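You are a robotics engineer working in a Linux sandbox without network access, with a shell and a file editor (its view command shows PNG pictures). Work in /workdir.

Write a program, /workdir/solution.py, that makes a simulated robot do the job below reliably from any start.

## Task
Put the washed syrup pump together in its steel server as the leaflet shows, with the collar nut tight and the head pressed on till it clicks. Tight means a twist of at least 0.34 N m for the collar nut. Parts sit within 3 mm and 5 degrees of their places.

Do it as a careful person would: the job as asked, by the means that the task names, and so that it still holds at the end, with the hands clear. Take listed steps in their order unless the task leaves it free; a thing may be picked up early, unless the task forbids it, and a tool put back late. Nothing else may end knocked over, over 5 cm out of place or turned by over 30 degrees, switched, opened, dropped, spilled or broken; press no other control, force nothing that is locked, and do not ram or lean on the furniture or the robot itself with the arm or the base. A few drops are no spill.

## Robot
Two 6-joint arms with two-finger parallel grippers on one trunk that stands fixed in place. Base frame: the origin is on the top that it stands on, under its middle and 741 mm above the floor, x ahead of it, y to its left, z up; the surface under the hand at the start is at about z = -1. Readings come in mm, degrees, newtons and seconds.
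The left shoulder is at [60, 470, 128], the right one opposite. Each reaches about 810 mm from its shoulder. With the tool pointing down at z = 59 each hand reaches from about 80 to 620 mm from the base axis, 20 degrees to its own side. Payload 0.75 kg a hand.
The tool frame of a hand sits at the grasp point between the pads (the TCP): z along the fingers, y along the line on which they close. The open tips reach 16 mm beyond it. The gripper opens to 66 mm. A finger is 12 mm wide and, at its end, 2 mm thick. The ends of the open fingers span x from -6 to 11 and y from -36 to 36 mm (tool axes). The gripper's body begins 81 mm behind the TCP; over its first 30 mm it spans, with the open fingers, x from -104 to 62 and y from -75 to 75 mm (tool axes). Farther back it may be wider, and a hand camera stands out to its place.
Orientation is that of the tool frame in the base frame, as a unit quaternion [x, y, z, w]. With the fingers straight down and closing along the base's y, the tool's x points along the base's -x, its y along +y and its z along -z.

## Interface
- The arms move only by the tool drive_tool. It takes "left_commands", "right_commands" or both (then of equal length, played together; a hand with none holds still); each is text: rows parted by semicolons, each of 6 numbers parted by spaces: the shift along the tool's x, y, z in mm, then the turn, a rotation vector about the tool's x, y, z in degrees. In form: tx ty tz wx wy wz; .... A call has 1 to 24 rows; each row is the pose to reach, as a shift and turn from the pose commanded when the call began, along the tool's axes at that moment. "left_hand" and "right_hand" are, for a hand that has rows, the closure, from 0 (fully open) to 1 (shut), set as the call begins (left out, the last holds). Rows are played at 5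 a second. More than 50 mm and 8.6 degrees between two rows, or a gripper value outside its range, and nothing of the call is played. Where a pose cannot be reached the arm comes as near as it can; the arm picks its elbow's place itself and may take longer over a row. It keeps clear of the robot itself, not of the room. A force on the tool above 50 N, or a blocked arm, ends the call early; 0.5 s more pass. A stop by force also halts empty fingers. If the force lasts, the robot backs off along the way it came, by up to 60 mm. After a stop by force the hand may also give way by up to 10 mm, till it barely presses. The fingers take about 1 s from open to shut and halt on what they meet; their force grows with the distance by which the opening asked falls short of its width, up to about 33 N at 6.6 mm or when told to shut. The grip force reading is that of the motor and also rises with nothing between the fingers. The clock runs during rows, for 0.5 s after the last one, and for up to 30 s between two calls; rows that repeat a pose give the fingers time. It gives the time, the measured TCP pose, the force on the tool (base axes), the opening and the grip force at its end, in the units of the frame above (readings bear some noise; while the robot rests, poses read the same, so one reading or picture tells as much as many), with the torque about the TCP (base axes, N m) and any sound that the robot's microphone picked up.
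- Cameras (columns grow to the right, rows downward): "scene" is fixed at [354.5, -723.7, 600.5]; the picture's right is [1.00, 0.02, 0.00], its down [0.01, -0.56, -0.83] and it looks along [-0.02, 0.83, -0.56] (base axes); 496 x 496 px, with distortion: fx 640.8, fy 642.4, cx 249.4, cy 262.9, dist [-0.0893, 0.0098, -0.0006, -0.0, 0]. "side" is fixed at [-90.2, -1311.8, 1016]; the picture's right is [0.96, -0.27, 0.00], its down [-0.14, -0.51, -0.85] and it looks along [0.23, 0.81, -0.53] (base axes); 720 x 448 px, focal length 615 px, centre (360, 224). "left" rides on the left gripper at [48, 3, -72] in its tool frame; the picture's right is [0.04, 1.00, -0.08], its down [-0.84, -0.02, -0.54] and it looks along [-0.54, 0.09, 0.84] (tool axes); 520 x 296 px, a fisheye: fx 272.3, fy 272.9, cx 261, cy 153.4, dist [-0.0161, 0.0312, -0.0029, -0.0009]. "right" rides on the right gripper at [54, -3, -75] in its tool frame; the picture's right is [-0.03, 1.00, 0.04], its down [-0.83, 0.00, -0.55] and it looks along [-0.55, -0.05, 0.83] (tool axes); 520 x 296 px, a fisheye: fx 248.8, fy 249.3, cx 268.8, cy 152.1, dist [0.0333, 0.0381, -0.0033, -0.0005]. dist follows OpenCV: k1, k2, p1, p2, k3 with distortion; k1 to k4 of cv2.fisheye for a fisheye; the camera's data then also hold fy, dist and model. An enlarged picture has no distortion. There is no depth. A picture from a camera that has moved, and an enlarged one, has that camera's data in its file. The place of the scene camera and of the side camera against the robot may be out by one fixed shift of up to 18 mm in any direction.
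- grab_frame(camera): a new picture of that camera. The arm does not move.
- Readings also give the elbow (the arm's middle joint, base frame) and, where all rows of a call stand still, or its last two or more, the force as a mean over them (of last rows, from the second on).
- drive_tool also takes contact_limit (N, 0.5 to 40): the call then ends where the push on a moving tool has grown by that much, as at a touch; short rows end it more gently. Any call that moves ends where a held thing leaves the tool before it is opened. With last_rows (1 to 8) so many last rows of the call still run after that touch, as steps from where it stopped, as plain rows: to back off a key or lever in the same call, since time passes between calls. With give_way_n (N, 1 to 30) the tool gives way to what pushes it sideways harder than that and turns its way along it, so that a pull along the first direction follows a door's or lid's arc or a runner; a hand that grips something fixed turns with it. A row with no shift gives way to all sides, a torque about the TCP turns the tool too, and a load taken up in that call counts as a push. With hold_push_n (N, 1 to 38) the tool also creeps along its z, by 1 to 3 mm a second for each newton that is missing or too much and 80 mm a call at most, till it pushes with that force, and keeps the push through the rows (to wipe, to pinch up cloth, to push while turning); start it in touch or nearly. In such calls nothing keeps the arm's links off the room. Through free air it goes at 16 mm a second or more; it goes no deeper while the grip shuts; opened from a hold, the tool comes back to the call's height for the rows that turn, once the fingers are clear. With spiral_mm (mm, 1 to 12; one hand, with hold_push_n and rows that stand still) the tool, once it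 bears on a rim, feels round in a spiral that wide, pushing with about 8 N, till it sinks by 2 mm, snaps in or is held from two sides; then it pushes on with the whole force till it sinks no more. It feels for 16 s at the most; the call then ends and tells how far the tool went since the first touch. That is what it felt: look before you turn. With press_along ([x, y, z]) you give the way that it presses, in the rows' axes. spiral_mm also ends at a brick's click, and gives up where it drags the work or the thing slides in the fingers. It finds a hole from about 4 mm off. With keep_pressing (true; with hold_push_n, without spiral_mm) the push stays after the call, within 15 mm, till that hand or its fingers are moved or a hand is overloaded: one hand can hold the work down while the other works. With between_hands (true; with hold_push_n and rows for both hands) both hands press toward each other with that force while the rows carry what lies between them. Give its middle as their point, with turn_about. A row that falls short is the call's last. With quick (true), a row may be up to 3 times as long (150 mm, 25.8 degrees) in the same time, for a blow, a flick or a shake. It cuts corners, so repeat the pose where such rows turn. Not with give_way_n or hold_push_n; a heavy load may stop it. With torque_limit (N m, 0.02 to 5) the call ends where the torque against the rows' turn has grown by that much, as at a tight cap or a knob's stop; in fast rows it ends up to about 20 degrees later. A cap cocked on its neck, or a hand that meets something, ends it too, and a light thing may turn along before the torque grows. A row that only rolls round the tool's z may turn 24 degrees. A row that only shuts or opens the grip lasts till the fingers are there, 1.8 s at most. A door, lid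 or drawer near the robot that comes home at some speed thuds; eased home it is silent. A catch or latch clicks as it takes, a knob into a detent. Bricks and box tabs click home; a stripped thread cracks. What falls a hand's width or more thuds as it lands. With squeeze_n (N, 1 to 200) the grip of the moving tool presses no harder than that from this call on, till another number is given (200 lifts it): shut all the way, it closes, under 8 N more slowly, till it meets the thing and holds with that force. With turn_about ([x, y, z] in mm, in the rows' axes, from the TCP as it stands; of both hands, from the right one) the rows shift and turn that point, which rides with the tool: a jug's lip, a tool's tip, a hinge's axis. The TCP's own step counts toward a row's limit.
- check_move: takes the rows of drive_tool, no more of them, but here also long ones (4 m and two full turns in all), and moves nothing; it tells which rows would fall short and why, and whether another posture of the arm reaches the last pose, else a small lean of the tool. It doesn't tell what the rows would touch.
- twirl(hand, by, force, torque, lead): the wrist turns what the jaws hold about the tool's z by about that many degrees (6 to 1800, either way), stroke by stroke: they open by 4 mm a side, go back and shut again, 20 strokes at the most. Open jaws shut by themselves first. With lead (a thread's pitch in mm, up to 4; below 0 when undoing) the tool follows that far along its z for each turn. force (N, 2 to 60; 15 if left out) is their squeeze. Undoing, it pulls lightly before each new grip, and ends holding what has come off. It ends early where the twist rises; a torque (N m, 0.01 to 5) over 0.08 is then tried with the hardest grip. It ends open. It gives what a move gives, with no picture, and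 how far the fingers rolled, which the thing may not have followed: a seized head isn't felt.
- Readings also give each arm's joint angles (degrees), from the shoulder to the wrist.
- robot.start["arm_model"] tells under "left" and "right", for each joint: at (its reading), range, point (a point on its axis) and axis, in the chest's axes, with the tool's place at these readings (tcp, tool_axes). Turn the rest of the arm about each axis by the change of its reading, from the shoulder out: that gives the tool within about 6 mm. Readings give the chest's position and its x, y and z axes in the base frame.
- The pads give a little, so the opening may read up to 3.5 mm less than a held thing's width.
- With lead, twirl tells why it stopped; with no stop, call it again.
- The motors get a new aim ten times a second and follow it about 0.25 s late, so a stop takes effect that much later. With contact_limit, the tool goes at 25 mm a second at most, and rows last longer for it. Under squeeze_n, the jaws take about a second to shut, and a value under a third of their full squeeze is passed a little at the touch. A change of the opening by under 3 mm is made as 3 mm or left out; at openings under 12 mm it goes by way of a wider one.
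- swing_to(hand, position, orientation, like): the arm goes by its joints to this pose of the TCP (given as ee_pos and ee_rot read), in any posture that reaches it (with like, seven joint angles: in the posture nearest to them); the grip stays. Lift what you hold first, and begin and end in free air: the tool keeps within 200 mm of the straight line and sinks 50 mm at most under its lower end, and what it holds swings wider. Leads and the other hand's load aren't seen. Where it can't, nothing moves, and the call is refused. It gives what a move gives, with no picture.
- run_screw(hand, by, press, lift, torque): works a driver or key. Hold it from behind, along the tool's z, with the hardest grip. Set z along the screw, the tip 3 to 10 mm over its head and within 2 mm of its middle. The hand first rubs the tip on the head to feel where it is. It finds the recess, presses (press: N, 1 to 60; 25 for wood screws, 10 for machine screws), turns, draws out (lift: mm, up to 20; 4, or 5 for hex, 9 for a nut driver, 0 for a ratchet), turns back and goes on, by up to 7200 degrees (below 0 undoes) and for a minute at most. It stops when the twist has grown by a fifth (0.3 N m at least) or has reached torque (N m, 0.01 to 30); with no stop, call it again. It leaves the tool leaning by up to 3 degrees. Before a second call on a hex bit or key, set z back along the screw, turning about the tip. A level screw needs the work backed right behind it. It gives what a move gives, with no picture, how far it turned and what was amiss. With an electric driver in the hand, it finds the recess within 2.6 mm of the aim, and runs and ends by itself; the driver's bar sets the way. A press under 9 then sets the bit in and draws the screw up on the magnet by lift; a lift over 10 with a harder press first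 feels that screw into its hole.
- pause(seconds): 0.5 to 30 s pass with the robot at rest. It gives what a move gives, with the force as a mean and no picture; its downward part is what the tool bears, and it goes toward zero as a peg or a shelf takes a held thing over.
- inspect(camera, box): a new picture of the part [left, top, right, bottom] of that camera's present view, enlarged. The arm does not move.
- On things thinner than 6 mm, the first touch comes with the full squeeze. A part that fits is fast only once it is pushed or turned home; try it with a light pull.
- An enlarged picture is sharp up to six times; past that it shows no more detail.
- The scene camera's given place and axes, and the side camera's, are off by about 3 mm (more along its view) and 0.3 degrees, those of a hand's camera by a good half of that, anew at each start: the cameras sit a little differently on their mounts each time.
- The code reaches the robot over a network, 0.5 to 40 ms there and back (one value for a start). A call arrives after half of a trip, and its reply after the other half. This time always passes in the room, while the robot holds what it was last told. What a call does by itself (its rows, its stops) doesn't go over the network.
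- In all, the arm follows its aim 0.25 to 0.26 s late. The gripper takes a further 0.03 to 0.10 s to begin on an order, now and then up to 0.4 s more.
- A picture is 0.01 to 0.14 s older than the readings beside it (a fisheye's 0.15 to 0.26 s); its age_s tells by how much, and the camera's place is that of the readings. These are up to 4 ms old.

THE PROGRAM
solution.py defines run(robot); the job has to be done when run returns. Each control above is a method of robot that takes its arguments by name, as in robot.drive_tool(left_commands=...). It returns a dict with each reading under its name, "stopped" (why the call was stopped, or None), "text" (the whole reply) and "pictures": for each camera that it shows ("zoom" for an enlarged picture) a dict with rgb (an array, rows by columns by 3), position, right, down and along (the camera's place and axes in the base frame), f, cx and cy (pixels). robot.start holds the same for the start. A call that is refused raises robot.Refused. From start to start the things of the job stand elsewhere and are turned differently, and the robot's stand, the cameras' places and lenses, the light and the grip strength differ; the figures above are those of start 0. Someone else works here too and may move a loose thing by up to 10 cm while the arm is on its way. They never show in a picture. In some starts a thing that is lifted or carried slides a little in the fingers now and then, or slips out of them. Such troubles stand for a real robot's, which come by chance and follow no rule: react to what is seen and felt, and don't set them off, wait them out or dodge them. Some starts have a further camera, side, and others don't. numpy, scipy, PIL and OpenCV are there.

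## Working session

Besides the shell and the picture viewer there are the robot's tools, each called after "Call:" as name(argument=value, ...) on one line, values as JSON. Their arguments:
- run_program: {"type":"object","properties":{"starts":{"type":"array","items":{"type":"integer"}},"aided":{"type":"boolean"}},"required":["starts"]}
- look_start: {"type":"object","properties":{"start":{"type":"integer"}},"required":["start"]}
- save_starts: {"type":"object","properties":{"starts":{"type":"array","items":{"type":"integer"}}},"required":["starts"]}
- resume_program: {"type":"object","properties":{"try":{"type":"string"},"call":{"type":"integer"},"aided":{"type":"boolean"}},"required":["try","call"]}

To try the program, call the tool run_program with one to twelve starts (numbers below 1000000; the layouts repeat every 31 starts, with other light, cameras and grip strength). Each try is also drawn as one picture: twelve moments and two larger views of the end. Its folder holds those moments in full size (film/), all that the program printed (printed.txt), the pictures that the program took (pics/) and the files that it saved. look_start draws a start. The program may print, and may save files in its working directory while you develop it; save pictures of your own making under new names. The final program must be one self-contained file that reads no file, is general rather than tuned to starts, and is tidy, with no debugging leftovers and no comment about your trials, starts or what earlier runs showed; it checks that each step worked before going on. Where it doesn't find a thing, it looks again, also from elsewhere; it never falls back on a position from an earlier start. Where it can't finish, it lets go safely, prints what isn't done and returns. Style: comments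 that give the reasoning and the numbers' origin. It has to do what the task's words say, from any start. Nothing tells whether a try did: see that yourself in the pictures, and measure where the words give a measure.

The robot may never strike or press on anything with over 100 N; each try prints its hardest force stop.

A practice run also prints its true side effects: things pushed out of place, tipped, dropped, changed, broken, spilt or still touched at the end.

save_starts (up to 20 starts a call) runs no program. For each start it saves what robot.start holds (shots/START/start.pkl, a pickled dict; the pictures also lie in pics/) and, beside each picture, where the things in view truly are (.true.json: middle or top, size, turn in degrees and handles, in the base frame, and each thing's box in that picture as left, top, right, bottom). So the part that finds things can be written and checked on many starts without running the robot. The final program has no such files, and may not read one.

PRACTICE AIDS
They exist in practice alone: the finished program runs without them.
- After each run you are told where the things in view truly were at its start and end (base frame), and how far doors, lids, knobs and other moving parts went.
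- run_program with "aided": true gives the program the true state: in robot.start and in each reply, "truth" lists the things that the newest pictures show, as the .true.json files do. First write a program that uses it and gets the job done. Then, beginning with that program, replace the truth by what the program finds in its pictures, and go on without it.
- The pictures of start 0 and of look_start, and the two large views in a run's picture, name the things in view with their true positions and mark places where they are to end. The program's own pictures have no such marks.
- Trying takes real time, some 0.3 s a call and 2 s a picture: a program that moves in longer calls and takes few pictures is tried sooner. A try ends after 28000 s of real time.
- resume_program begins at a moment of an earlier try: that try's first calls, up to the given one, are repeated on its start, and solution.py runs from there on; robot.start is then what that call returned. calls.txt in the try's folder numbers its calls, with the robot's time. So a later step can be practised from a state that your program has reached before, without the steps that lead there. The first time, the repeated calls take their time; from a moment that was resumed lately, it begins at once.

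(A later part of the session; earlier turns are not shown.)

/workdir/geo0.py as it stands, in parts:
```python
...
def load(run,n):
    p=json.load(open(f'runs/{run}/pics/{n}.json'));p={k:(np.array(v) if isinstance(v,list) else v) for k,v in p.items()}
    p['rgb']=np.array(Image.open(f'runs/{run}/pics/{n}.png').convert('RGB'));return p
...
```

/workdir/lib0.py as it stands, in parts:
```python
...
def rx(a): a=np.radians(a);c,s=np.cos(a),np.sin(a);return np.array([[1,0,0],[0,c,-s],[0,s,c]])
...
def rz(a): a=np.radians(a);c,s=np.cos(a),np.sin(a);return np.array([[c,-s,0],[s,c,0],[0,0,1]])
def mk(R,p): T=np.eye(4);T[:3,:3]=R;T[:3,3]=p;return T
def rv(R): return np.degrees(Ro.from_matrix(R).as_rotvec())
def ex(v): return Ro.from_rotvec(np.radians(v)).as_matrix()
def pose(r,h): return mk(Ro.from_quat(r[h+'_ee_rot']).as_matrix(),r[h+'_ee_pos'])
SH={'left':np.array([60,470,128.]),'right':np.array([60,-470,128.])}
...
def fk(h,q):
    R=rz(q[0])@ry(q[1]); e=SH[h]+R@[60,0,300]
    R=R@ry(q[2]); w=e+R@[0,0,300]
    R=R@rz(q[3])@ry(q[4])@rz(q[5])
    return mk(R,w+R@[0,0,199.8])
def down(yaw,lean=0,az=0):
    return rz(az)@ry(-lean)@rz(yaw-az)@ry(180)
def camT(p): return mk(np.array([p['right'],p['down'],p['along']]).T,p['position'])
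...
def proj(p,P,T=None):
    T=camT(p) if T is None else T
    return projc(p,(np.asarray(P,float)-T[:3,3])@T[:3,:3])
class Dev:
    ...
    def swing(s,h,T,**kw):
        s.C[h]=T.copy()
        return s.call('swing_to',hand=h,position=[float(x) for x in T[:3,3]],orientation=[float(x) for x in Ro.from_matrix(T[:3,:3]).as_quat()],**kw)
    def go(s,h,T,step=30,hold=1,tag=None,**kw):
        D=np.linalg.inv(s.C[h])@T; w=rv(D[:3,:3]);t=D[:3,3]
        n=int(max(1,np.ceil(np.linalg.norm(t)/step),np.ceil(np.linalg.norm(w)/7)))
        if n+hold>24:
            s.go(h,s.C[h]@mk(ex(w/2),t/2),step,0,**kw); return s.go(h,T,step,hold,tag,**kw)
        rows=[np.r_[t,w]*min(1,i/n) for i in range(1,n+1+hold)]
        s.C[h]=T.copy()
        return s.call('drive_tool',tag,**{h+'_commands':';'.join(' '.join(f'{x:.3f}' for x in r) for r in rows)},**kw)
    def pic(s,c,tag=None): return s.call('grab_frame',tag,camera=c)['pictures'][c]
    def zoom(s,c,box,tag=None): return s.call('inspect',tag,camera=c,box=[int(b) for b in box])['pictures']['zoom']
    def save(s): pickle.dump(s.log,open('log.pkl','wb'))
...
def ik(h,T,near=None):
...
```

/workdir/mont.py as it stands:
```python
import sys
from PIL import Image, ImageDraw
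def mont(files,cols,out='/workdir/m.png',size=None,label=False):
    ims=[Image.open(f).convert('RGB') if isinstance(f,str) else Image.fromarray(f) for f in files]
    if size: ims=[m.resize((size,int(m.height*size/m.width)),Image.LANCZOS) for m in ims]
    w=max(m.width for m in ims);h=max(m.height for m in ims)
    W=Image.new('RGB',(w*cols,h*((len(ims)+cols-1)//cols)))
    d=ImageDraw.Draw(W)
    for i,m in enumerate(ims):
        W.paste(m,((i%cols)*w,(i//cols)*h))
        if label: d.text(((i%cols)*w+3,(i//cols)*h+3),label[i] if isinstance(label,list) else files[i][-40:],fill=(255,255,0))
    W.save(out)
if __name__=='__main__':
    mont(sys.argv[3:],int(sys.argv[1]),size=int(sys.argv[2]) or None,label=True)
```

```bash
cd /workdir; cat > t4.py <<'E'
from lib0 import *
from scipy.optimize import least_squares
np.set_printoptions(precision=2,suppress=True,linewidth=200)
out=pickle.load(open('poses.pkl','rb'))
def grav(h,q):
    s=np.sin;r=np.radians
    T=fk(h,q);hd=rz(q[0])[:,0];w=T[:3,2]@hd
    t2=0.3*s(r(q[1]+q[2]))*1.0+0.08*w;t1=t2+0.306*s(r(q[1]+11.3))*1.7
    return t1,t2,w
def model(kind,x,h,r):
    T=r['T'];q=ik(h,T);X=np.linalg.inv(T)@r['C0'];k=0
    def take(n):
        nonlocal k;k+=n;return x[k-n:k]
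    Tt=T.copy()
    if 'J' in kind or 'G' in kind:
        dq=np.zeros(6)
        if 'J' in kind: dq+=take(6)
        if 'G' in kind: g=grav(h,q);a=take(3);dq[[1,2,4]]+=a*g
        if 'S' in kind: dq+=take(6)*np.radians(q-[50*(1 if h=='right' else -1),10,80,0,90,0])
        Tt=fk(h,q+dq)
    if 'B' in kind: B=mk(np.eye(3),SH[h]);Tt=B@mk(ex(take(3)),take(3))@np.linalg.inv(B)@Tt
    if 'W' in kind: Tt=mk(ex(take(3))@Tt[:3,:3],Tt[:3,3])
    if 'P' in kind: Tt=mk(Tt[:3,:3],Tt[:3,3]+take(3))
    if 'A' in kind: Tt=mk(Tt[:3,:3],Tt[:3,3]+take(9).reshape(3,3)@(T[:3,3]-[300,-SH[h][1]/-3,200])/200)
    if 'T' in kind: Tt=Tt@mk(ex(take(3)*.2),take(3))
    return Tt@X,k
for kind in ['JT','JGT','JGBT','WPT','WPAT','JGWT','JGWPT','JGWPAT']:
  print(kind)
  for st in out:
    for h in('right','left'):
        R=[r for r in out[st] if r['h']==h and r['inl']>0.62 and r['n']>=3]
        if len(R)<8: continue
        n=model(kind,np.zeros(60),h,R[0])[1]
        def res(x):
            return np.array([np.r_[r['C'][:3,3]-(C:=model(kind,x,h,r)[0])[:3,3],rv(r['C'][:3,:3]@C[:3,:3].T)] for r in R])
        W=np.array([np.linalg.inv(np.linalg.cholesky(r['cov']*4+np.diag([.3**2]*3+[.07**2]*3))) for r in R])
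        f=lambda x:np.r_[np.einsum('nij,nj->ni',W,res(x)).ravel(),x/4]
        x=least_squares(f,np.zeros(n),loss='soft_l1').x;e=res(x)
        print('  ',st,h[0],len(R),'chi',round(np.median(np.abs(f(x)))*1.48,2),np.median(np.abs(e),0)*1.48, x if kind in('JGBT','JGWPT') else '')
E
python3 t4.py
```

```text
JT
   0 r 34 chi 1.42 [1.4  1.46 0.49 0.26 0.31 0.08] 
   0 l 25 chi 2.38 [2.22 1.47 1.36 0.32 0.37 0.13] 
   10 r 12 chi 1.23 [1.85 1.08 0.53 0.16 0.26 0.1 ] 
   10 l 9 chi 1.1 [1.36 1.94 1.2  0.3  0.37 0.23] 
   3 r 24 chi 1.27 [1.56 1.08 1.68 0.29 0.21 0.12] 
   3 l 13 chi 1.23 [1.26 2.98 2.66 0.34 0.3  0.26] 
JGT
   0 r 34 chi 1.24 [1.28 1.43 0.59 0.2  0.23 0.1 ] 
   0 l 25 chi 1.59 [2.66 1.43 1.25 0.32 0.41 0.14] 
   10 r 12 chi 1.05 [2.31 0.85 0.63 0.11 0.25 0.17] 
   10 l 9 chi 1.21 [1.16 1.54 1.42 0.23 0.38 0.26] 
   3 r 24 chi 1.1 [1.23 1.13 1.29 0.27 0.19 0.12] 
   3 l 13 chi 1.11 [0.97 2.2  2.23 0.31 0.38 0.13] 
JGBT
   0 r 34 chi 0.86 [0.62 1.76 0.75 0.21 0.2  0.07] [ 0.3  -1.61  0.59 -2.   -0.54  1.9   0.81 -1.92  0.15 -0.87  0.91  0.3  -1.51  4.15  0.61 -1.19 -0.67  0.34  0.61  0.31 -0.96]
   0 l 25 chi 0.94 [0.64 1.06 0.57 0.15 0.14 0.13] [-0.31  0.26 -0.23  2.54 -1.72 -1.09  0.44 -0.38  0.06 -0.33 -0.4  -0.31 -8.7  -2.64 -3.5  -0.23 -0.26 -0.21 -4.41  0.95  0.35]
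   10 r 12 chi 0.58 [1.08 0.46 0.62 0.08 0.22 0.07] [ 0.82  0.34  2.29 -4.67  0.4  -0.46 -0.83 -7.48  1.55 -0.52 -0.55  0.82  1.39  2.24  2.2  -0.2   1.04 -0.09 -1.47  0.39  5.52]
   10 l 9 chi 0.69 [2.49 0.57 1.17 0.21 0.3  0.22] [  0.22  -1.18   2.06  -1.08  -3.02  -1.71   0.71  -4.46   0.26  -0.28  -0.26   0.23 -10.27  -0.71  -4.81  -1.11   0.15  -0.32  -1.89  -0.85  -0.16]
   3 r 24 chi 0.83 [0.97 0.81 0.89 0.24 0.15 0.1 ] [ 0.13 -0.15 -0.9  -0.61  1.22 -2.08  0.18  1.49 -0.16  0.11  0.16  0.13  2.82  0.37 -4.   -0.48 -0.23 -0.37 -1.24  1.67 -1.18]
   3 l 13 chi 0.85 [1.01 0.8  2.14 0.14 0.36 0.09] [ 0.31  0.    1.66 -1.94 -1.31  0.   -0.   -6.6   0.69 -0.29 -0.08  0.31 -4.73  1.19 -5.67 -1.3  -0.41  0.    1.09  0.29 -0.52]
WPT
   0 r 34 chi 2.48 [1.16 2.09 1.51 0.55 0.3  0.13] 
   0 l 25 chi 3.33 [1.43 2.29 2.58 0.39 0.47 0.26] 
   10 r 12 chi 2.32 [2.69 0.5  1.13 0.83 1.11 0.11] 
   10 l 9 chi 1.69 [1.07 0.13 2.79 0.36 0.13 0.38] 
   3 r 24 chi 1.42 [0.86 1.02 1.46 0.16 0.19 0.13] 
   3 l 13 chi 1.72 [1.12 2.08 3.19 0.33 0.42 0.25] 
WPAT
   0 r 34 chi 1.73 [0.84 0.76 1.31 0.57 0.22 0.13] 
   0 l 25 chi 1.74 [0.53 1.29 1.59 0.36 0.36 0.3 ] 
   10 r 12 chi 1.45 [3.41 0.75 0.99 0.83 1.12 0.13] 
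   10 l 9 chi 1.0 [0.64 0.19 1.23 0.34 0.28 0.31] 
   3 r 24 chi 0.91 [0.79 0.73 0.75 0.19 0.16 0.14] 
   3 l 13 chi 1.27 [1.03 0.93 3.22 0.42 0.57 0.19] 
JGWT
   0 r 34 chi 1.22 [0.9  1.23 0.67 0.19 0.2  0.09] 
   0 l 25 chi 1.33 [1.88 1.18 1.17 0.22 0.29 0.13] 
   10 r 12 chi 0.62 [1.33 0.64 0.68 0.11 0.17 0.14] 
   10 l 9 chi 1.05 [1.15 1.46 1.04 0.26 0.34 0.26] 
   3 r 24 chi 1.13 [1.36 1.09 1.15 0.22 0.2  0.12] 
   3 l 13 chi 0.99 [1.13 2.48 2.29 0.19 0.38 0.11] 
JGWPT
   0 r 34 chi 1.06 [0.74 0.91 0.74 0.15 0.18 0.09] [ 0.59 -0.85 -0.3  -2.08 -0.7   2.05  1.14  0.63 -0.06 -0.33  0.55  0.17 -2.03  3.72 -1.75 -1.31 -0.7   0.37  0.68  0.33 -0.34]
   0 l 25 chi 0.98 [0.69 1.07 0.77 0.2  0.14 0.12] [-0.65 -0.29 -0.13  2.73 -1.77 -0.9   0.5  -0.28  0.14 -0.13  0.06  0.23 -8.78 -3.38 -3.27 -0.26 -0.43 -0.17 -4.29  0.99 -0.06]
   10 r 12 chi 0.45 [1.18 0.75 0.71 0.11 0.16 0.08] [ 1.14  0.56  1.17 -4.2   0.62  0.21 -0.68 -4.51  1.32 -0.78 -1.16  1.22 -0.11  4.19  1.67 -0.48  1.16  0.04 -0.78  0.11  3.86]
   10 l 9 chi 0.62 [2.35 0.47 1.19 0.2  0.29 0.2 ] [ 0.33 -1.39  2.5  -0.92 -2.97 -2.01  0.56 -5.74  0.03 -0.16  0.1  -0.26 -9.62 -0.62 -4.7  -1.75 -0.24 -0.36 -1.8  -0.85 -1.  ]
   3 r 24 chi 0.84 [1.16 0.81 1.   0.22 0.18 0.11] [ 0.25 -0.12 -1.36 -0.54  1.23 -2.01  0.12  2.93 -0.28  0.03  0.09  0.07  3.06  0.18 -4.43 -0.51 -0.31 -0.36 -1.21  1.64 -1.52]
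   3 l 13 chi 0.92 [0.97 0.79 2.13 0.14 0.36 0.1 ] [ 0.64 -0.06  2.07 -2.01 -1.3  -0.01 -0.14 -7.83  0.84 -0.18 -0.11 -0.04 -4.71  1.17 -4.13 -1.28 -0.37 -0.    1.1   0.3  -0.46]
JGWPAT
   0 r 34 chi 0.82 [0.63 0.9  0.52 0.19 0.15 0.08] 
   0 l 25 chi 0.66 [0.76 0.53 0.55 0.11 0.2  0.13] 
   10 r 12 chi 0.61 [0.64 0.29 0.55 0.06 0.18 0.08] 
   10 l 9 chi 0.67 [0.66 0.49 1.6  0.31 0.14 0.08] 
   3 r 24 chi 0.73 [0.7  0.57 0.63 0.2  0.14 0.11] 
   3 l 13 chi 0.67 [0.98 0.65 1.95 0.12 0.34 0.09] 
```

```bash
cd /workdir
cat > solution.py <<'E'
import sys; sys.path.insert(0,'/workdir')
from lib0 import *
def run(robot):
    d=Dev(robot)
    d.swing('left',mk(down(0),[200,600,300]))
    h='right'
    sc=robot.start['pictures']['scene']
    def zs(P,half,tag,c='scene',p=None):
        p=p or sc
        u=proj(p,P);H,W=p['rgb'].shape[:2]
        d.zoom(c,[max(0,u[0]-half),max(0,u[1]-half),min(W,u[0]+half),min(H,u[1]+half)],tag)
    for yaw in (0,90,45):
        T=mk(rx(-34)@down(yaw),[350,-130,170])
        d.swing(h,T);d.go(h,T,hold=3)
        zs(T[:3,3]-90*T[:3,2],170,'grip')
        zs(T[:3,3]-25*T[:3,2],60,'grip')
    T=mk(down(0),[330,-250,130]);d.swing(h,mk(down(0),[330,-250,200]));d.go(h,T)
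    for c in (0,0.33,0.66,1.0,0):
        r=d.go(h,T,hold=8,right_hand=c);print(c,r['right_opening'],r['right_grasp_force'])
        d.pic(h,'fing');d.zoom(h,[140,40,400,296],'fingz')
    tr=robot.start['truth']
    d.go(h,mk(down(0),[330,-250,220]))
    def views(h,name,lst):
        t=[t for t in tr if t['name']==name][-1 if h=='right' else 0];c=np.array(t['centre'])
        az=np.degrees(np.arctan2(*(c-SH[h])[1::-1]))
        for dy,lean,z in lst:
            R=down(az+dy,lean,az+dy)
            look=R@np.array([-0.36,0,0.93]);cam=c-look*((z+c[2]*2+(R@[50,0,-73])[2])-c[2])/(-look[2])
            T=mk(R,cam-R@[50,0,-73])
            if ik(h,T) is None: print('no',name);continue
            U=T.copy();U[2,3]=220
            V=d.C[h].copy();V[2,3]=220
            d.go(h,V,step=45,hold=0)
            d.go(h,U,step=45,hold=0);d.go(h,T,hold=3)
            p=d.pic(h,'raw:'+name)
            zs(c,max(t['size'])*0.72*p['f']/np.linalg.norm(c-p['position'])+22,'obj:'+name,h,p)
    views('right','collar nut',[(-20,0,75),(-60,25,90)])
    views('right','portion ring',[(-20,0,85),(-20,20,85)])
    views('right','pump cylinder',[(0,0,35),(0,25,30)])
    views('right','valve ball',[(-60,0,120)])
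    views('right','syrup server',[(0,0,90),(100,25,70)])
    d.go(h,mk(down(0),[330,-250,260]));d.swing(h,mk(down(0),[200,-600,330]))
    h='left';d.swing(h,mk(down(0),[280,300,220]))
    views(h,'server lid',[(0,0,90),(0,30,60)])
    views(h,'pump plunger',[(0,0,30),(0,25,25)])
    views(h,'pump spring',[(0,0,60),(10,25,70)])
    views(h,'pump head',[(0,0,70),(0,30,50)])
    views(h,'ball rest',[(-20,0,130)])
    d.save()
E
```

```text
(no output)
```

Call:
run_program(starts=[0], aided=true)

```text
start 0: the program ran to its end; ended at 119 s after 119 calls; force stops 0; side effects: none; picture: runs/007_start0/film.png
truly, at the start (base frame, mm): syrup server middle [210.0, -220.0, 48.0], turned 171.0 degrees; server lid middle [376.0, 213.0, 14.0], turned 129.0 degrees; pump cylinder middle [425.0, -15.0, 49.0], turned 98.0 degrees; valve ball middle [278.0, 126.0, 6.0], turned 143.0 degrees; pump spring middle [514.0, 163.0, 21.0], turned 98.0 degrees; pump plunger middle [325.0, 95.0, 50.0], turned 1.0 degrees; portion ring middle [374.0, -103.0, 6.0], turned -32.0 degrees; valve ball middle [211.0, -37.0, 6.0], turned 92.0 degrees; collar nut middle [409.0, -187.0, 10.0], turned -19.0 degrees; pump head middle [151.0, 29.0, 14.0], turned -66.0 degrees; ball rest middle [291.0, -3.0, 3.0], turned -94.0 degrees; leaflet middle [652.0, 49.0, 123.0], turned -87.0 degrees; scrap tray middle [334.0, -402.0, 9.0], turned -107.0 degrees; letter tile middle [293.0, 342.0, 6.0], turned -58.0 degrees; letter tile middle [206.0, 345.0, 6.0], turned -100.0 degrees; letter tile middle [385.0, 403.0, 6.0], turned 25.0 degrees
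truly, at the end (base frame, mm): syrup server middle [285.0, -251.0, 48.0], turned 171.0 degrees; server lid middle [376.0, 213.0, 14.0], turned 129.0 degrees; pump cylinder middle [425.0, -15.0, 49.0], turned 98.0 degrees; valve ball middle [278.0, 126.0, 6.0], turned 143.0 degrees; pump spring middle [514.0, 163.0, 21.0], turned 98.0 degrees; pump plunger middle [325.0, 95.0, 50.0], turned 1.0 degrees; portion ring middle [374.0, -103.0, 6.0], turned -32.0 degrees; valve ball middle [211.0, -37.0, 6.0], turned 92.0 degrees; collar nut middle [409.0, -187.0, 10.0], turned -19.0 degrees; pump head middle [151.0, 29.0, 14.0], turned -66.0 degrees; ball rest middle [291.0, -3.0, 3.0], turned -94.0 degrees; letter tile middle [293.0, 342.0, 6.0], turned -58.0 degrees; letter tile middle [206.0, 345.0, 6.0], turned -100.0 degrees; leaflet middle [652.0, 49.0, 123.0], turned -87.0 degrees; scrap tray middle [334.0, -402.0, 9.0], turned -107.0 degrees; letter tile middle [222.0, 407.0, 6.0], turned -1.0 degrees
0 66.0 0.1
0.33 43.9 0.1
0.66 22.1 0.0
1.0 0.0 26.2
0 66.0 0.0
no pump cylinder
```

```bash
cd /workdir; python3 - <<'E'
from lib0 import *
from mont import mont
L=pickle.load(open('runs/007_start0/log.pkl','rb'))
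g=[e[1]['pictures']['zoom']['rgb'] for e in L if e[0] in('grip',)]
f=[e[1]['pictures']['zoom']['rgb'] for e in L if e[0] in('fingz',)]
br=lambda a:(255*(a/255.)**0.6).astype(np.uint8)
mont([br(a) for a in g+[f[0],f[3]]],4)
o=[e[1]['pictures']['zoom']['rgb'] for e in L if e[0].startswith('obj')]
mont(o,5,out='m2.png',size=400)
for e in L:
    if 'truth' in e[1]:
        for t in e[1]['truth']:
            if t['name']=='syrup server' and t['centre'][0]!=210: print(e[0],e[1].get('t'),t['centre'],e[4]['right_ee_pos']);raise SystemExit
E
```

```text
drive_tool 67.0 [266.0, -243.0, 48.0] [297.2, -253.3, 166.0]
```

View /workdir/m.png

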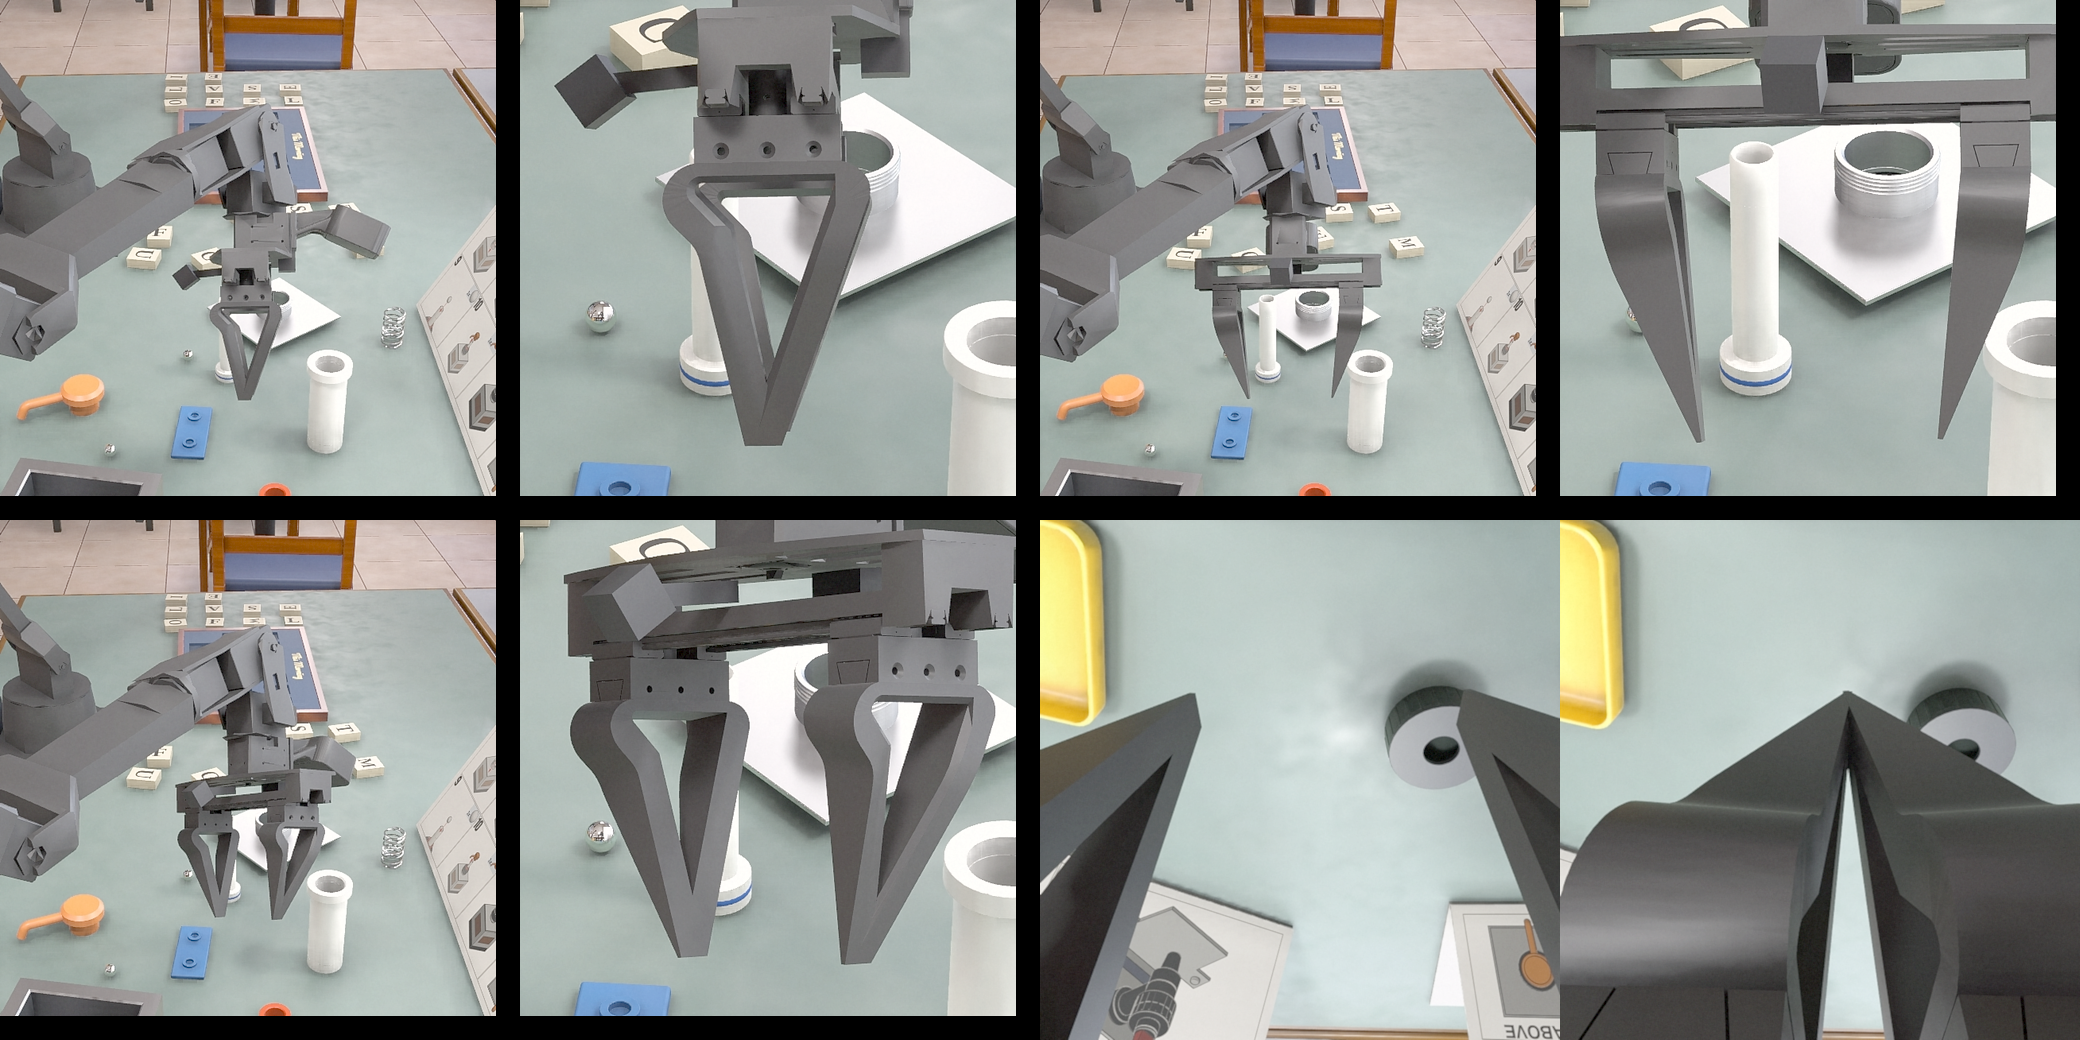

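View /workdir/m2.png

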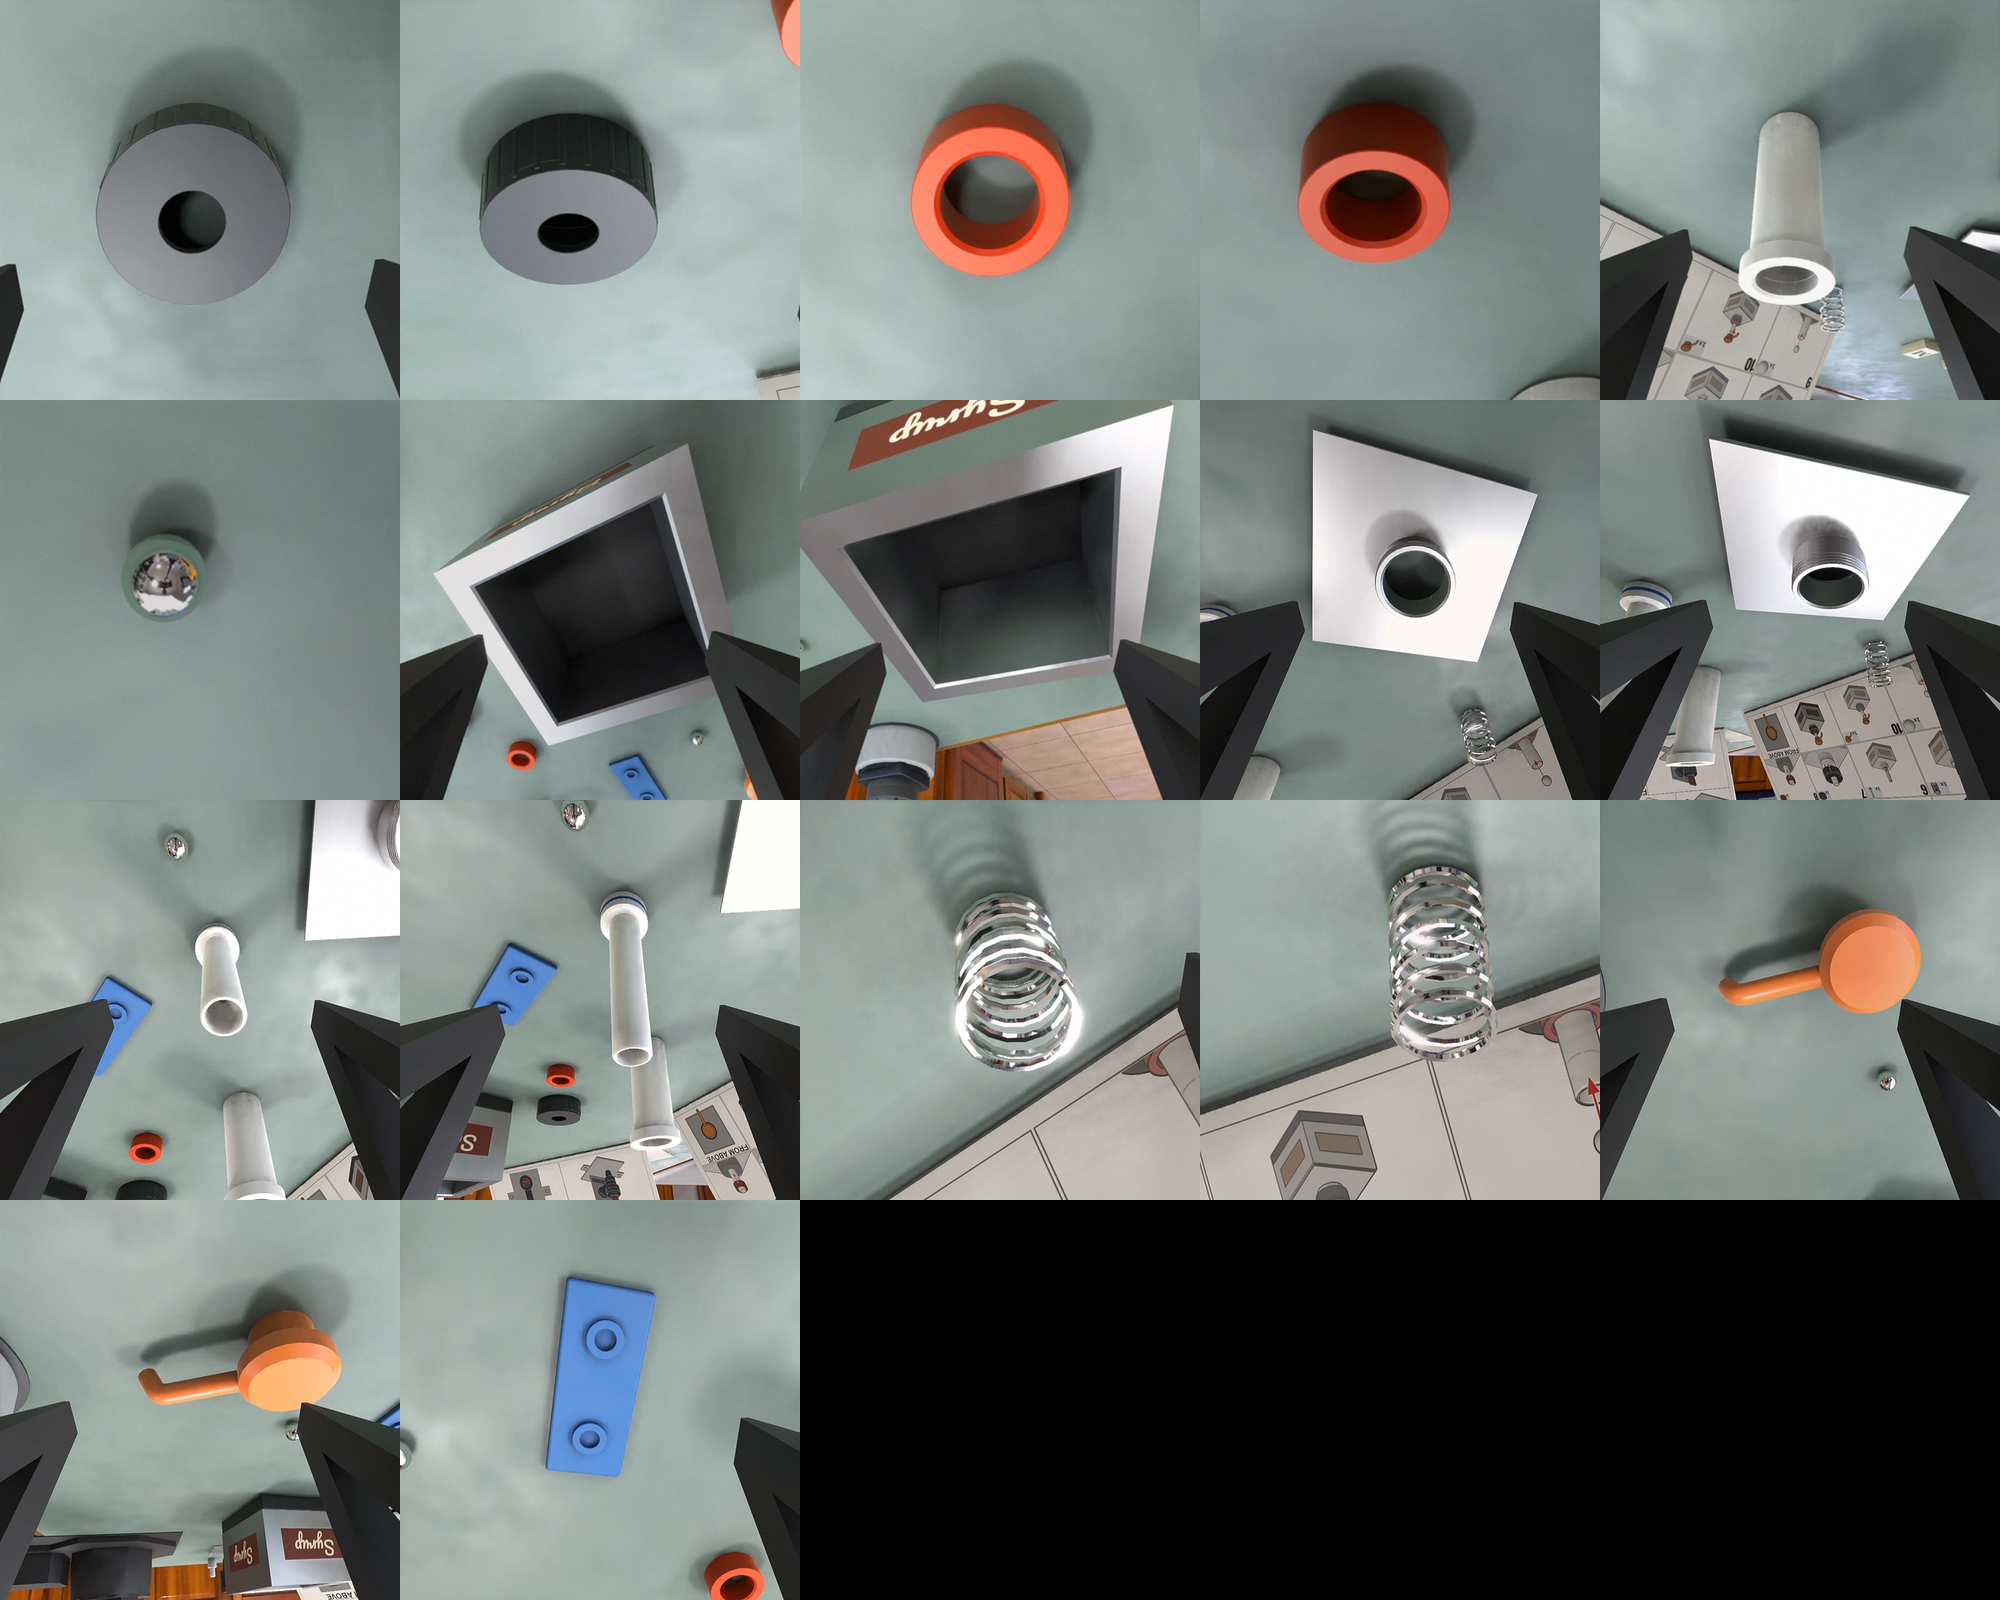

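```bash
cd /workdir; cat > t5.py <<'E'
from lib0 import *
from mont import mont
np.set_printoptions(precision=1,suppress=True,linewidth=200)
L=pickle.load(open('runs/007_start0/log.pkl','rb'))
E=[e for e in L if e[0]=='grip']
def back(k,uv,ax,val):
    e=E[k];p=e[1]['pictures']['zoom'];C=camT(p);C=mk(ex([-0.27,0.24,-0.12])@C[:3,:3],C[:3,3]+[-2.24,0.8,13.92])
    T=pose(e[4],'right');T=mk(ex([-.5,-1.6,-1.3])@T[:3,:3],T[:3,3]+[1,4.5,1]);A=np.linalg.inv(T)@C
    d=A[:3,:3]@[(uv[0]-p['cx'])/p['f'],(uv[1]-p['cy'])/p['f'],1];return A[:3,3]+d*(val-A[ax,3])/d[ax]
print('view along y, near finger')
for n,uv,y in [('tipL',(226,445),-34),('tipR',(263,445),-34),('bulgeL',(143,200),-53),('kneeL',(180,262),-48),('bulgeR',(351,200),-53),('top',(250,163),-53),('holeV',(246,385),-38),('holeTL',(170,180),-53),('holeTR',(325,178),-53),('blockL',(175,118),-53),('blockR',(323,118),-53),('railL',(180,110),-75),('railR',(318,110),-75),('camL',(35,92),0),('camB',(75,128),0),('camT',(75,55),0),('camR',(115,90),0),('x',(390,75),0),('plate',(143,40),-20)]:
    print(n,back(1,uv,1,y))
print('wide')
for n,uv in [('mountB',(372,257)),('mountR',(391,228)),('mountT',(345,204)),('mountL',(325,240)),('neck',(300,222)),('wr',(290,200)),('wl',(235,200)),('wtop',(270,108)),('wtr',(290,135))]: print(n,back(0,uv,1,0))
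print('view along x')
for n,uv,x in [('tipL_in',(144,441),6),('tipL_out',(137,441),6),('tipR_in',(379,438),6),('tipR_out',(385,438),6),('L_out',(36,200),30),('L_in',(103,200),30),('R_in',(403,200),30),('R_out',(470,200),30),('Lmid_out',(60,270),18),('Lmid_in',(118,270),18),('Rmid_in',(397,270),18),('Rmid_out',(452,270),18),('blk',(36,130),20),('rail',(0,128),20),('railtop',(0,38),25)]:
    print(n,back(3,uv,0,x))
F=[e for e in L if e[0]=='fingz']
ims=[]
for e in F[:3]:
    a=(255*(e[1]['pictures']['zoom']['rgb']/255.)**0.5).astype(np.uint8);ims.append(a)
mont(ims,3,size=650)
E
python3 t5.py
```

```text
view along y, near finger
tipL [  8.8 -34.   17. ]
tipR [ -1.1 -34.   16.8]
bulgeL [ 30.5 -53.  -48.2]
kneeL [ 20.9 -48.  -32.1]
bulgeR [-24.1 -53.  -48.6]
top [  2.4 -53.  -58.1]
holeV [  3.4 -38.    0.6]
holeTL [ 23.4 -53.  -53.5]
holeTR [-17.3 -53.  -54.3]
blockL [ 22.2 -53.  -69.8]
blockR [-16.6 -53.  -70.1]
railL [ 19.6 -75.  -70.5]
railR [-15.4 -75.  -70.7]
camL [ 65.3   0.  -80.3]
camB [ 53.8   0.  -70.2]
camT [ 54.    0.  -90.9]
camR [ 42.6   0.  -81. ]
x [-35.1   0.  -85.7]
plate [ 33.3 -20.  -93.4]
wide
mountB [-96.8   0.  -97.9]
mountR [-111.9    0.  -121.4]
mountT [ -74.8    0.  -140.8]
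mountL [ -58.8    0.  -111.5]
neck [ -38.5    0.  -126. ]
wr [ -30.2    0.  -143.9]
wl [  14.5    0.  -143.9]
wtop [ -13.4    0.  -219. ]
wtr [ -29.8    0.  -196.9]
view along x
tipL_in [ 6.  33.1 17.4]
tipL_out [ 6.  35.1 17.5]
tipR_in [  6.  -32.7  15.9]
tipR_out [  6.  -34.4  15.8]
L_out [ 30.   61.3 -49.2]
L_in [ 30.   43.  -49.3]
R_in [ 30.  -38.6 -49.8]
R_out [ 30.  -56.6 -50. ]
Lmid_out [ 18.   55.9 -30.3]
Lmid_in [ 18.   39.8 -30.4]
Rmid_in [ 18.  -37.3 -31. ]
Rmid_out [ 18.  -52.3 -31.1]
blk [ 20.   62.7 -69. ]
rail [ 20.   72.7 -69.5]
railtop [ 25.   72.3 -94. ]
```

```bash
cd /workdir
cat > solution.py <<'E'
import sys; sys.path.insert(0,'/workdir')
from lib0 import *
def run(robot):
    d=Dev(robot)
    d.swing('right',mk(down(0),[250,-350,300]))
    tr=robot.start['truth']
    def zs(P,half,tag,c,p):
        u=proj(p,P);H,W=p['rgb'].shape[:2]
        d.zoom(c,[max(0,u[0]-half),max(0,u[1]-half),min(W,u[0]+half),min(H,u[1]+half)],tag)
    def view(h,name,daz,lean,dist,zc,zs_,off=(0,0,0)):
        t=[t for t in tr if t['name']==name][0];c=np.array(t['centre'])+off;c[2]=zc
        az=np.degrees(np.arctan2(*(c-SH[h])[1::-1]))+daz
        R=down(az,lean,az)
        look=R@np.array([-0.42,0,0.907]);cam=c-look*dist
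        T=mk(R,cam-R@[50,0,-73]+[0,0,9])
        if ik(h,T) is None: print('no',name);return
        U=T.copy();U[2,3]=220
        V=d.C[h].copy();V[2,3]=220
        d.go(h,V,step=45,hold=0)
        d.go(h,U,step=45,hold=0);d.go(h,T,hold=3)
        p=d.pic(h,'raw:'+name)
        for z,half in zs_:
            P=np.r_[c[:2],z];zs(P,half*p['f']/np.linalg.norm(P-p['position'])+14,'obj:'+name,h,p)
    h='right'
    view(h,'pump cylinder',-10,55,150,70,[(50,60),(90,24),(8,22)])
    view(h,'pump cylinder',0,5,135,100,[(95,26)])
    view(h,'collar nut',10,50,150,12,[(12,32)])
    view(h,'syrup server',0,45,190,50,[(50,85)]) if 0 else 0
    d.go(h,mk(down(0),[330,-250,260]));d.swing(h,mk(down(0),[200,-600,330]))
    h='left';d.swing(h,mk(down(0),[280,300,220]))
    view(h,'server lid',0,55,190,18,[(15,80),(15,26)])
    view(h,'server lid',0,10,135,28,[(25,26)])
    view(h,'pump plunger',-10,55,150,60,[(50,60),(95,14),(8,16)])
    view(h,'pump plunger',0,0,135,101,[(100,12)])
    view(h,'pump head',0,52,160,14,[(14,52)],off=(0,0,0))
    view(h,'pump head',0,-15,140,20,[(20,56)],off=(0,0,0))
    view(h,'pump spring',5,45,150,22,[(22,28)])
    d.save()
E
```

```text
(no output)
```

Call:
run_program(starts=[0], aided=true)

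```text
start 0: the program ran to its end; ended at 63 s after 59 calls; force stops 1, the hardest at 50 N; side effects: none; picture: runs/008_start0/film.png
truly, at the start (base frame, mm): syrup server middle [210.0, -220.0, 48.0], turned 171.0 degrees; server lid middle [376.0, 213.0, 14.0], turned 129.0 degrees; pump cylinder middle [425.0, -15.0, 49.0], turned 98.0 degrees; valve ball middle [278.0, 126.0, 6.0], turned 143.0 degrees; pump spring middle [514.0, 163.0, 21.0], turned 98.0 degrees; pump plunger middle [325.0, 95.0, 50.0], turned 1.0 degrees; portion ring middle [374.0, -103.0, 6.0], turned -32.0 degrees; valve ball middle [211.0, -37.0, 6.0], turned 92.0 degrees; collar nut middle [409.0, -187.0, 10.0], turned -19.0 degrees; pump head middle [151.0, 29.0, 14.0], turned -66.0 degrees; ball rest middle [291.0, -3.0, 3.0], turned -94.0 degrees; leaflet middle [652.0, 49.0, 123.0], turned -87.0 degrees; scrap tray middle [334.0, -402.0, 9.0], turned -107.0 degrees; letter tile middle [293.0, 342.0, 6.0], turned -58.0 degrees; letter tile middle [206.0, 345.0, 6.0], turned -100.0 degrees; letter tile middle [385.0, 403.0, 6.0], turned 25.0 degrees
truly, at the end (base frame, mm): syrup server middle [211.0, -220.0, 48.0], turned 173.0 degrees; server lid middle [376.0, 213.0, 14.0], turned 129.0 degrees; pump cylinder middle [425.0, -15.0, 49.0], turned 98.0 degrees; valve ball middle [278.0, 126.0, 6.0], turned 143.0 degrees; pump spring middle [514.0, 163.0, 21.0], turned 98.0 degrees; pump plunger middle [325.0, 95.0, 50.0], turned 1.0 degrees; portion ring middle [374.0, -103.0, 6.0], turned -32.0 degrees; valve ball middle [211.0, -37.0, 6.0], turned 92.0 degrees; collar nut middle [409.0, -187.0, 10.0], turned -19.0 degrees; pump head middle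 [151.0, 29.0, 14.0], turned -66.0 degrees; letter tile middle [505.0, 380.0, 6.0], turned -75.0 degrees; leaflet middle [652.0, 49.0, 123.0], turned -87.0 degrees; letter tile middle [293.0, 342.0, 6.0], turned -58.0 degrees; letter tile middle [385.0, 403.0, 6.0], turned 25.0 degrees; ball rest middle [291.0, -3.0, 3.0], turned -94.0 degrees; letter tile middle [206.0, 345.0, 6.0], turned -100.0 degrees
```

```bash
cd /workdir; python3 - <<'E'
from lib0 import *
from mont import mont
L=pickle.load(open('runs/008_start0/log.pkl','rb'))
o=[e[1]['pictures']['zoom']['rgb'] for e in L if e[0].startswith('obj')]
mont(o,4,size=500,label=[str(i) for i in range(len(o))])
E
```

```text
(no output)
```

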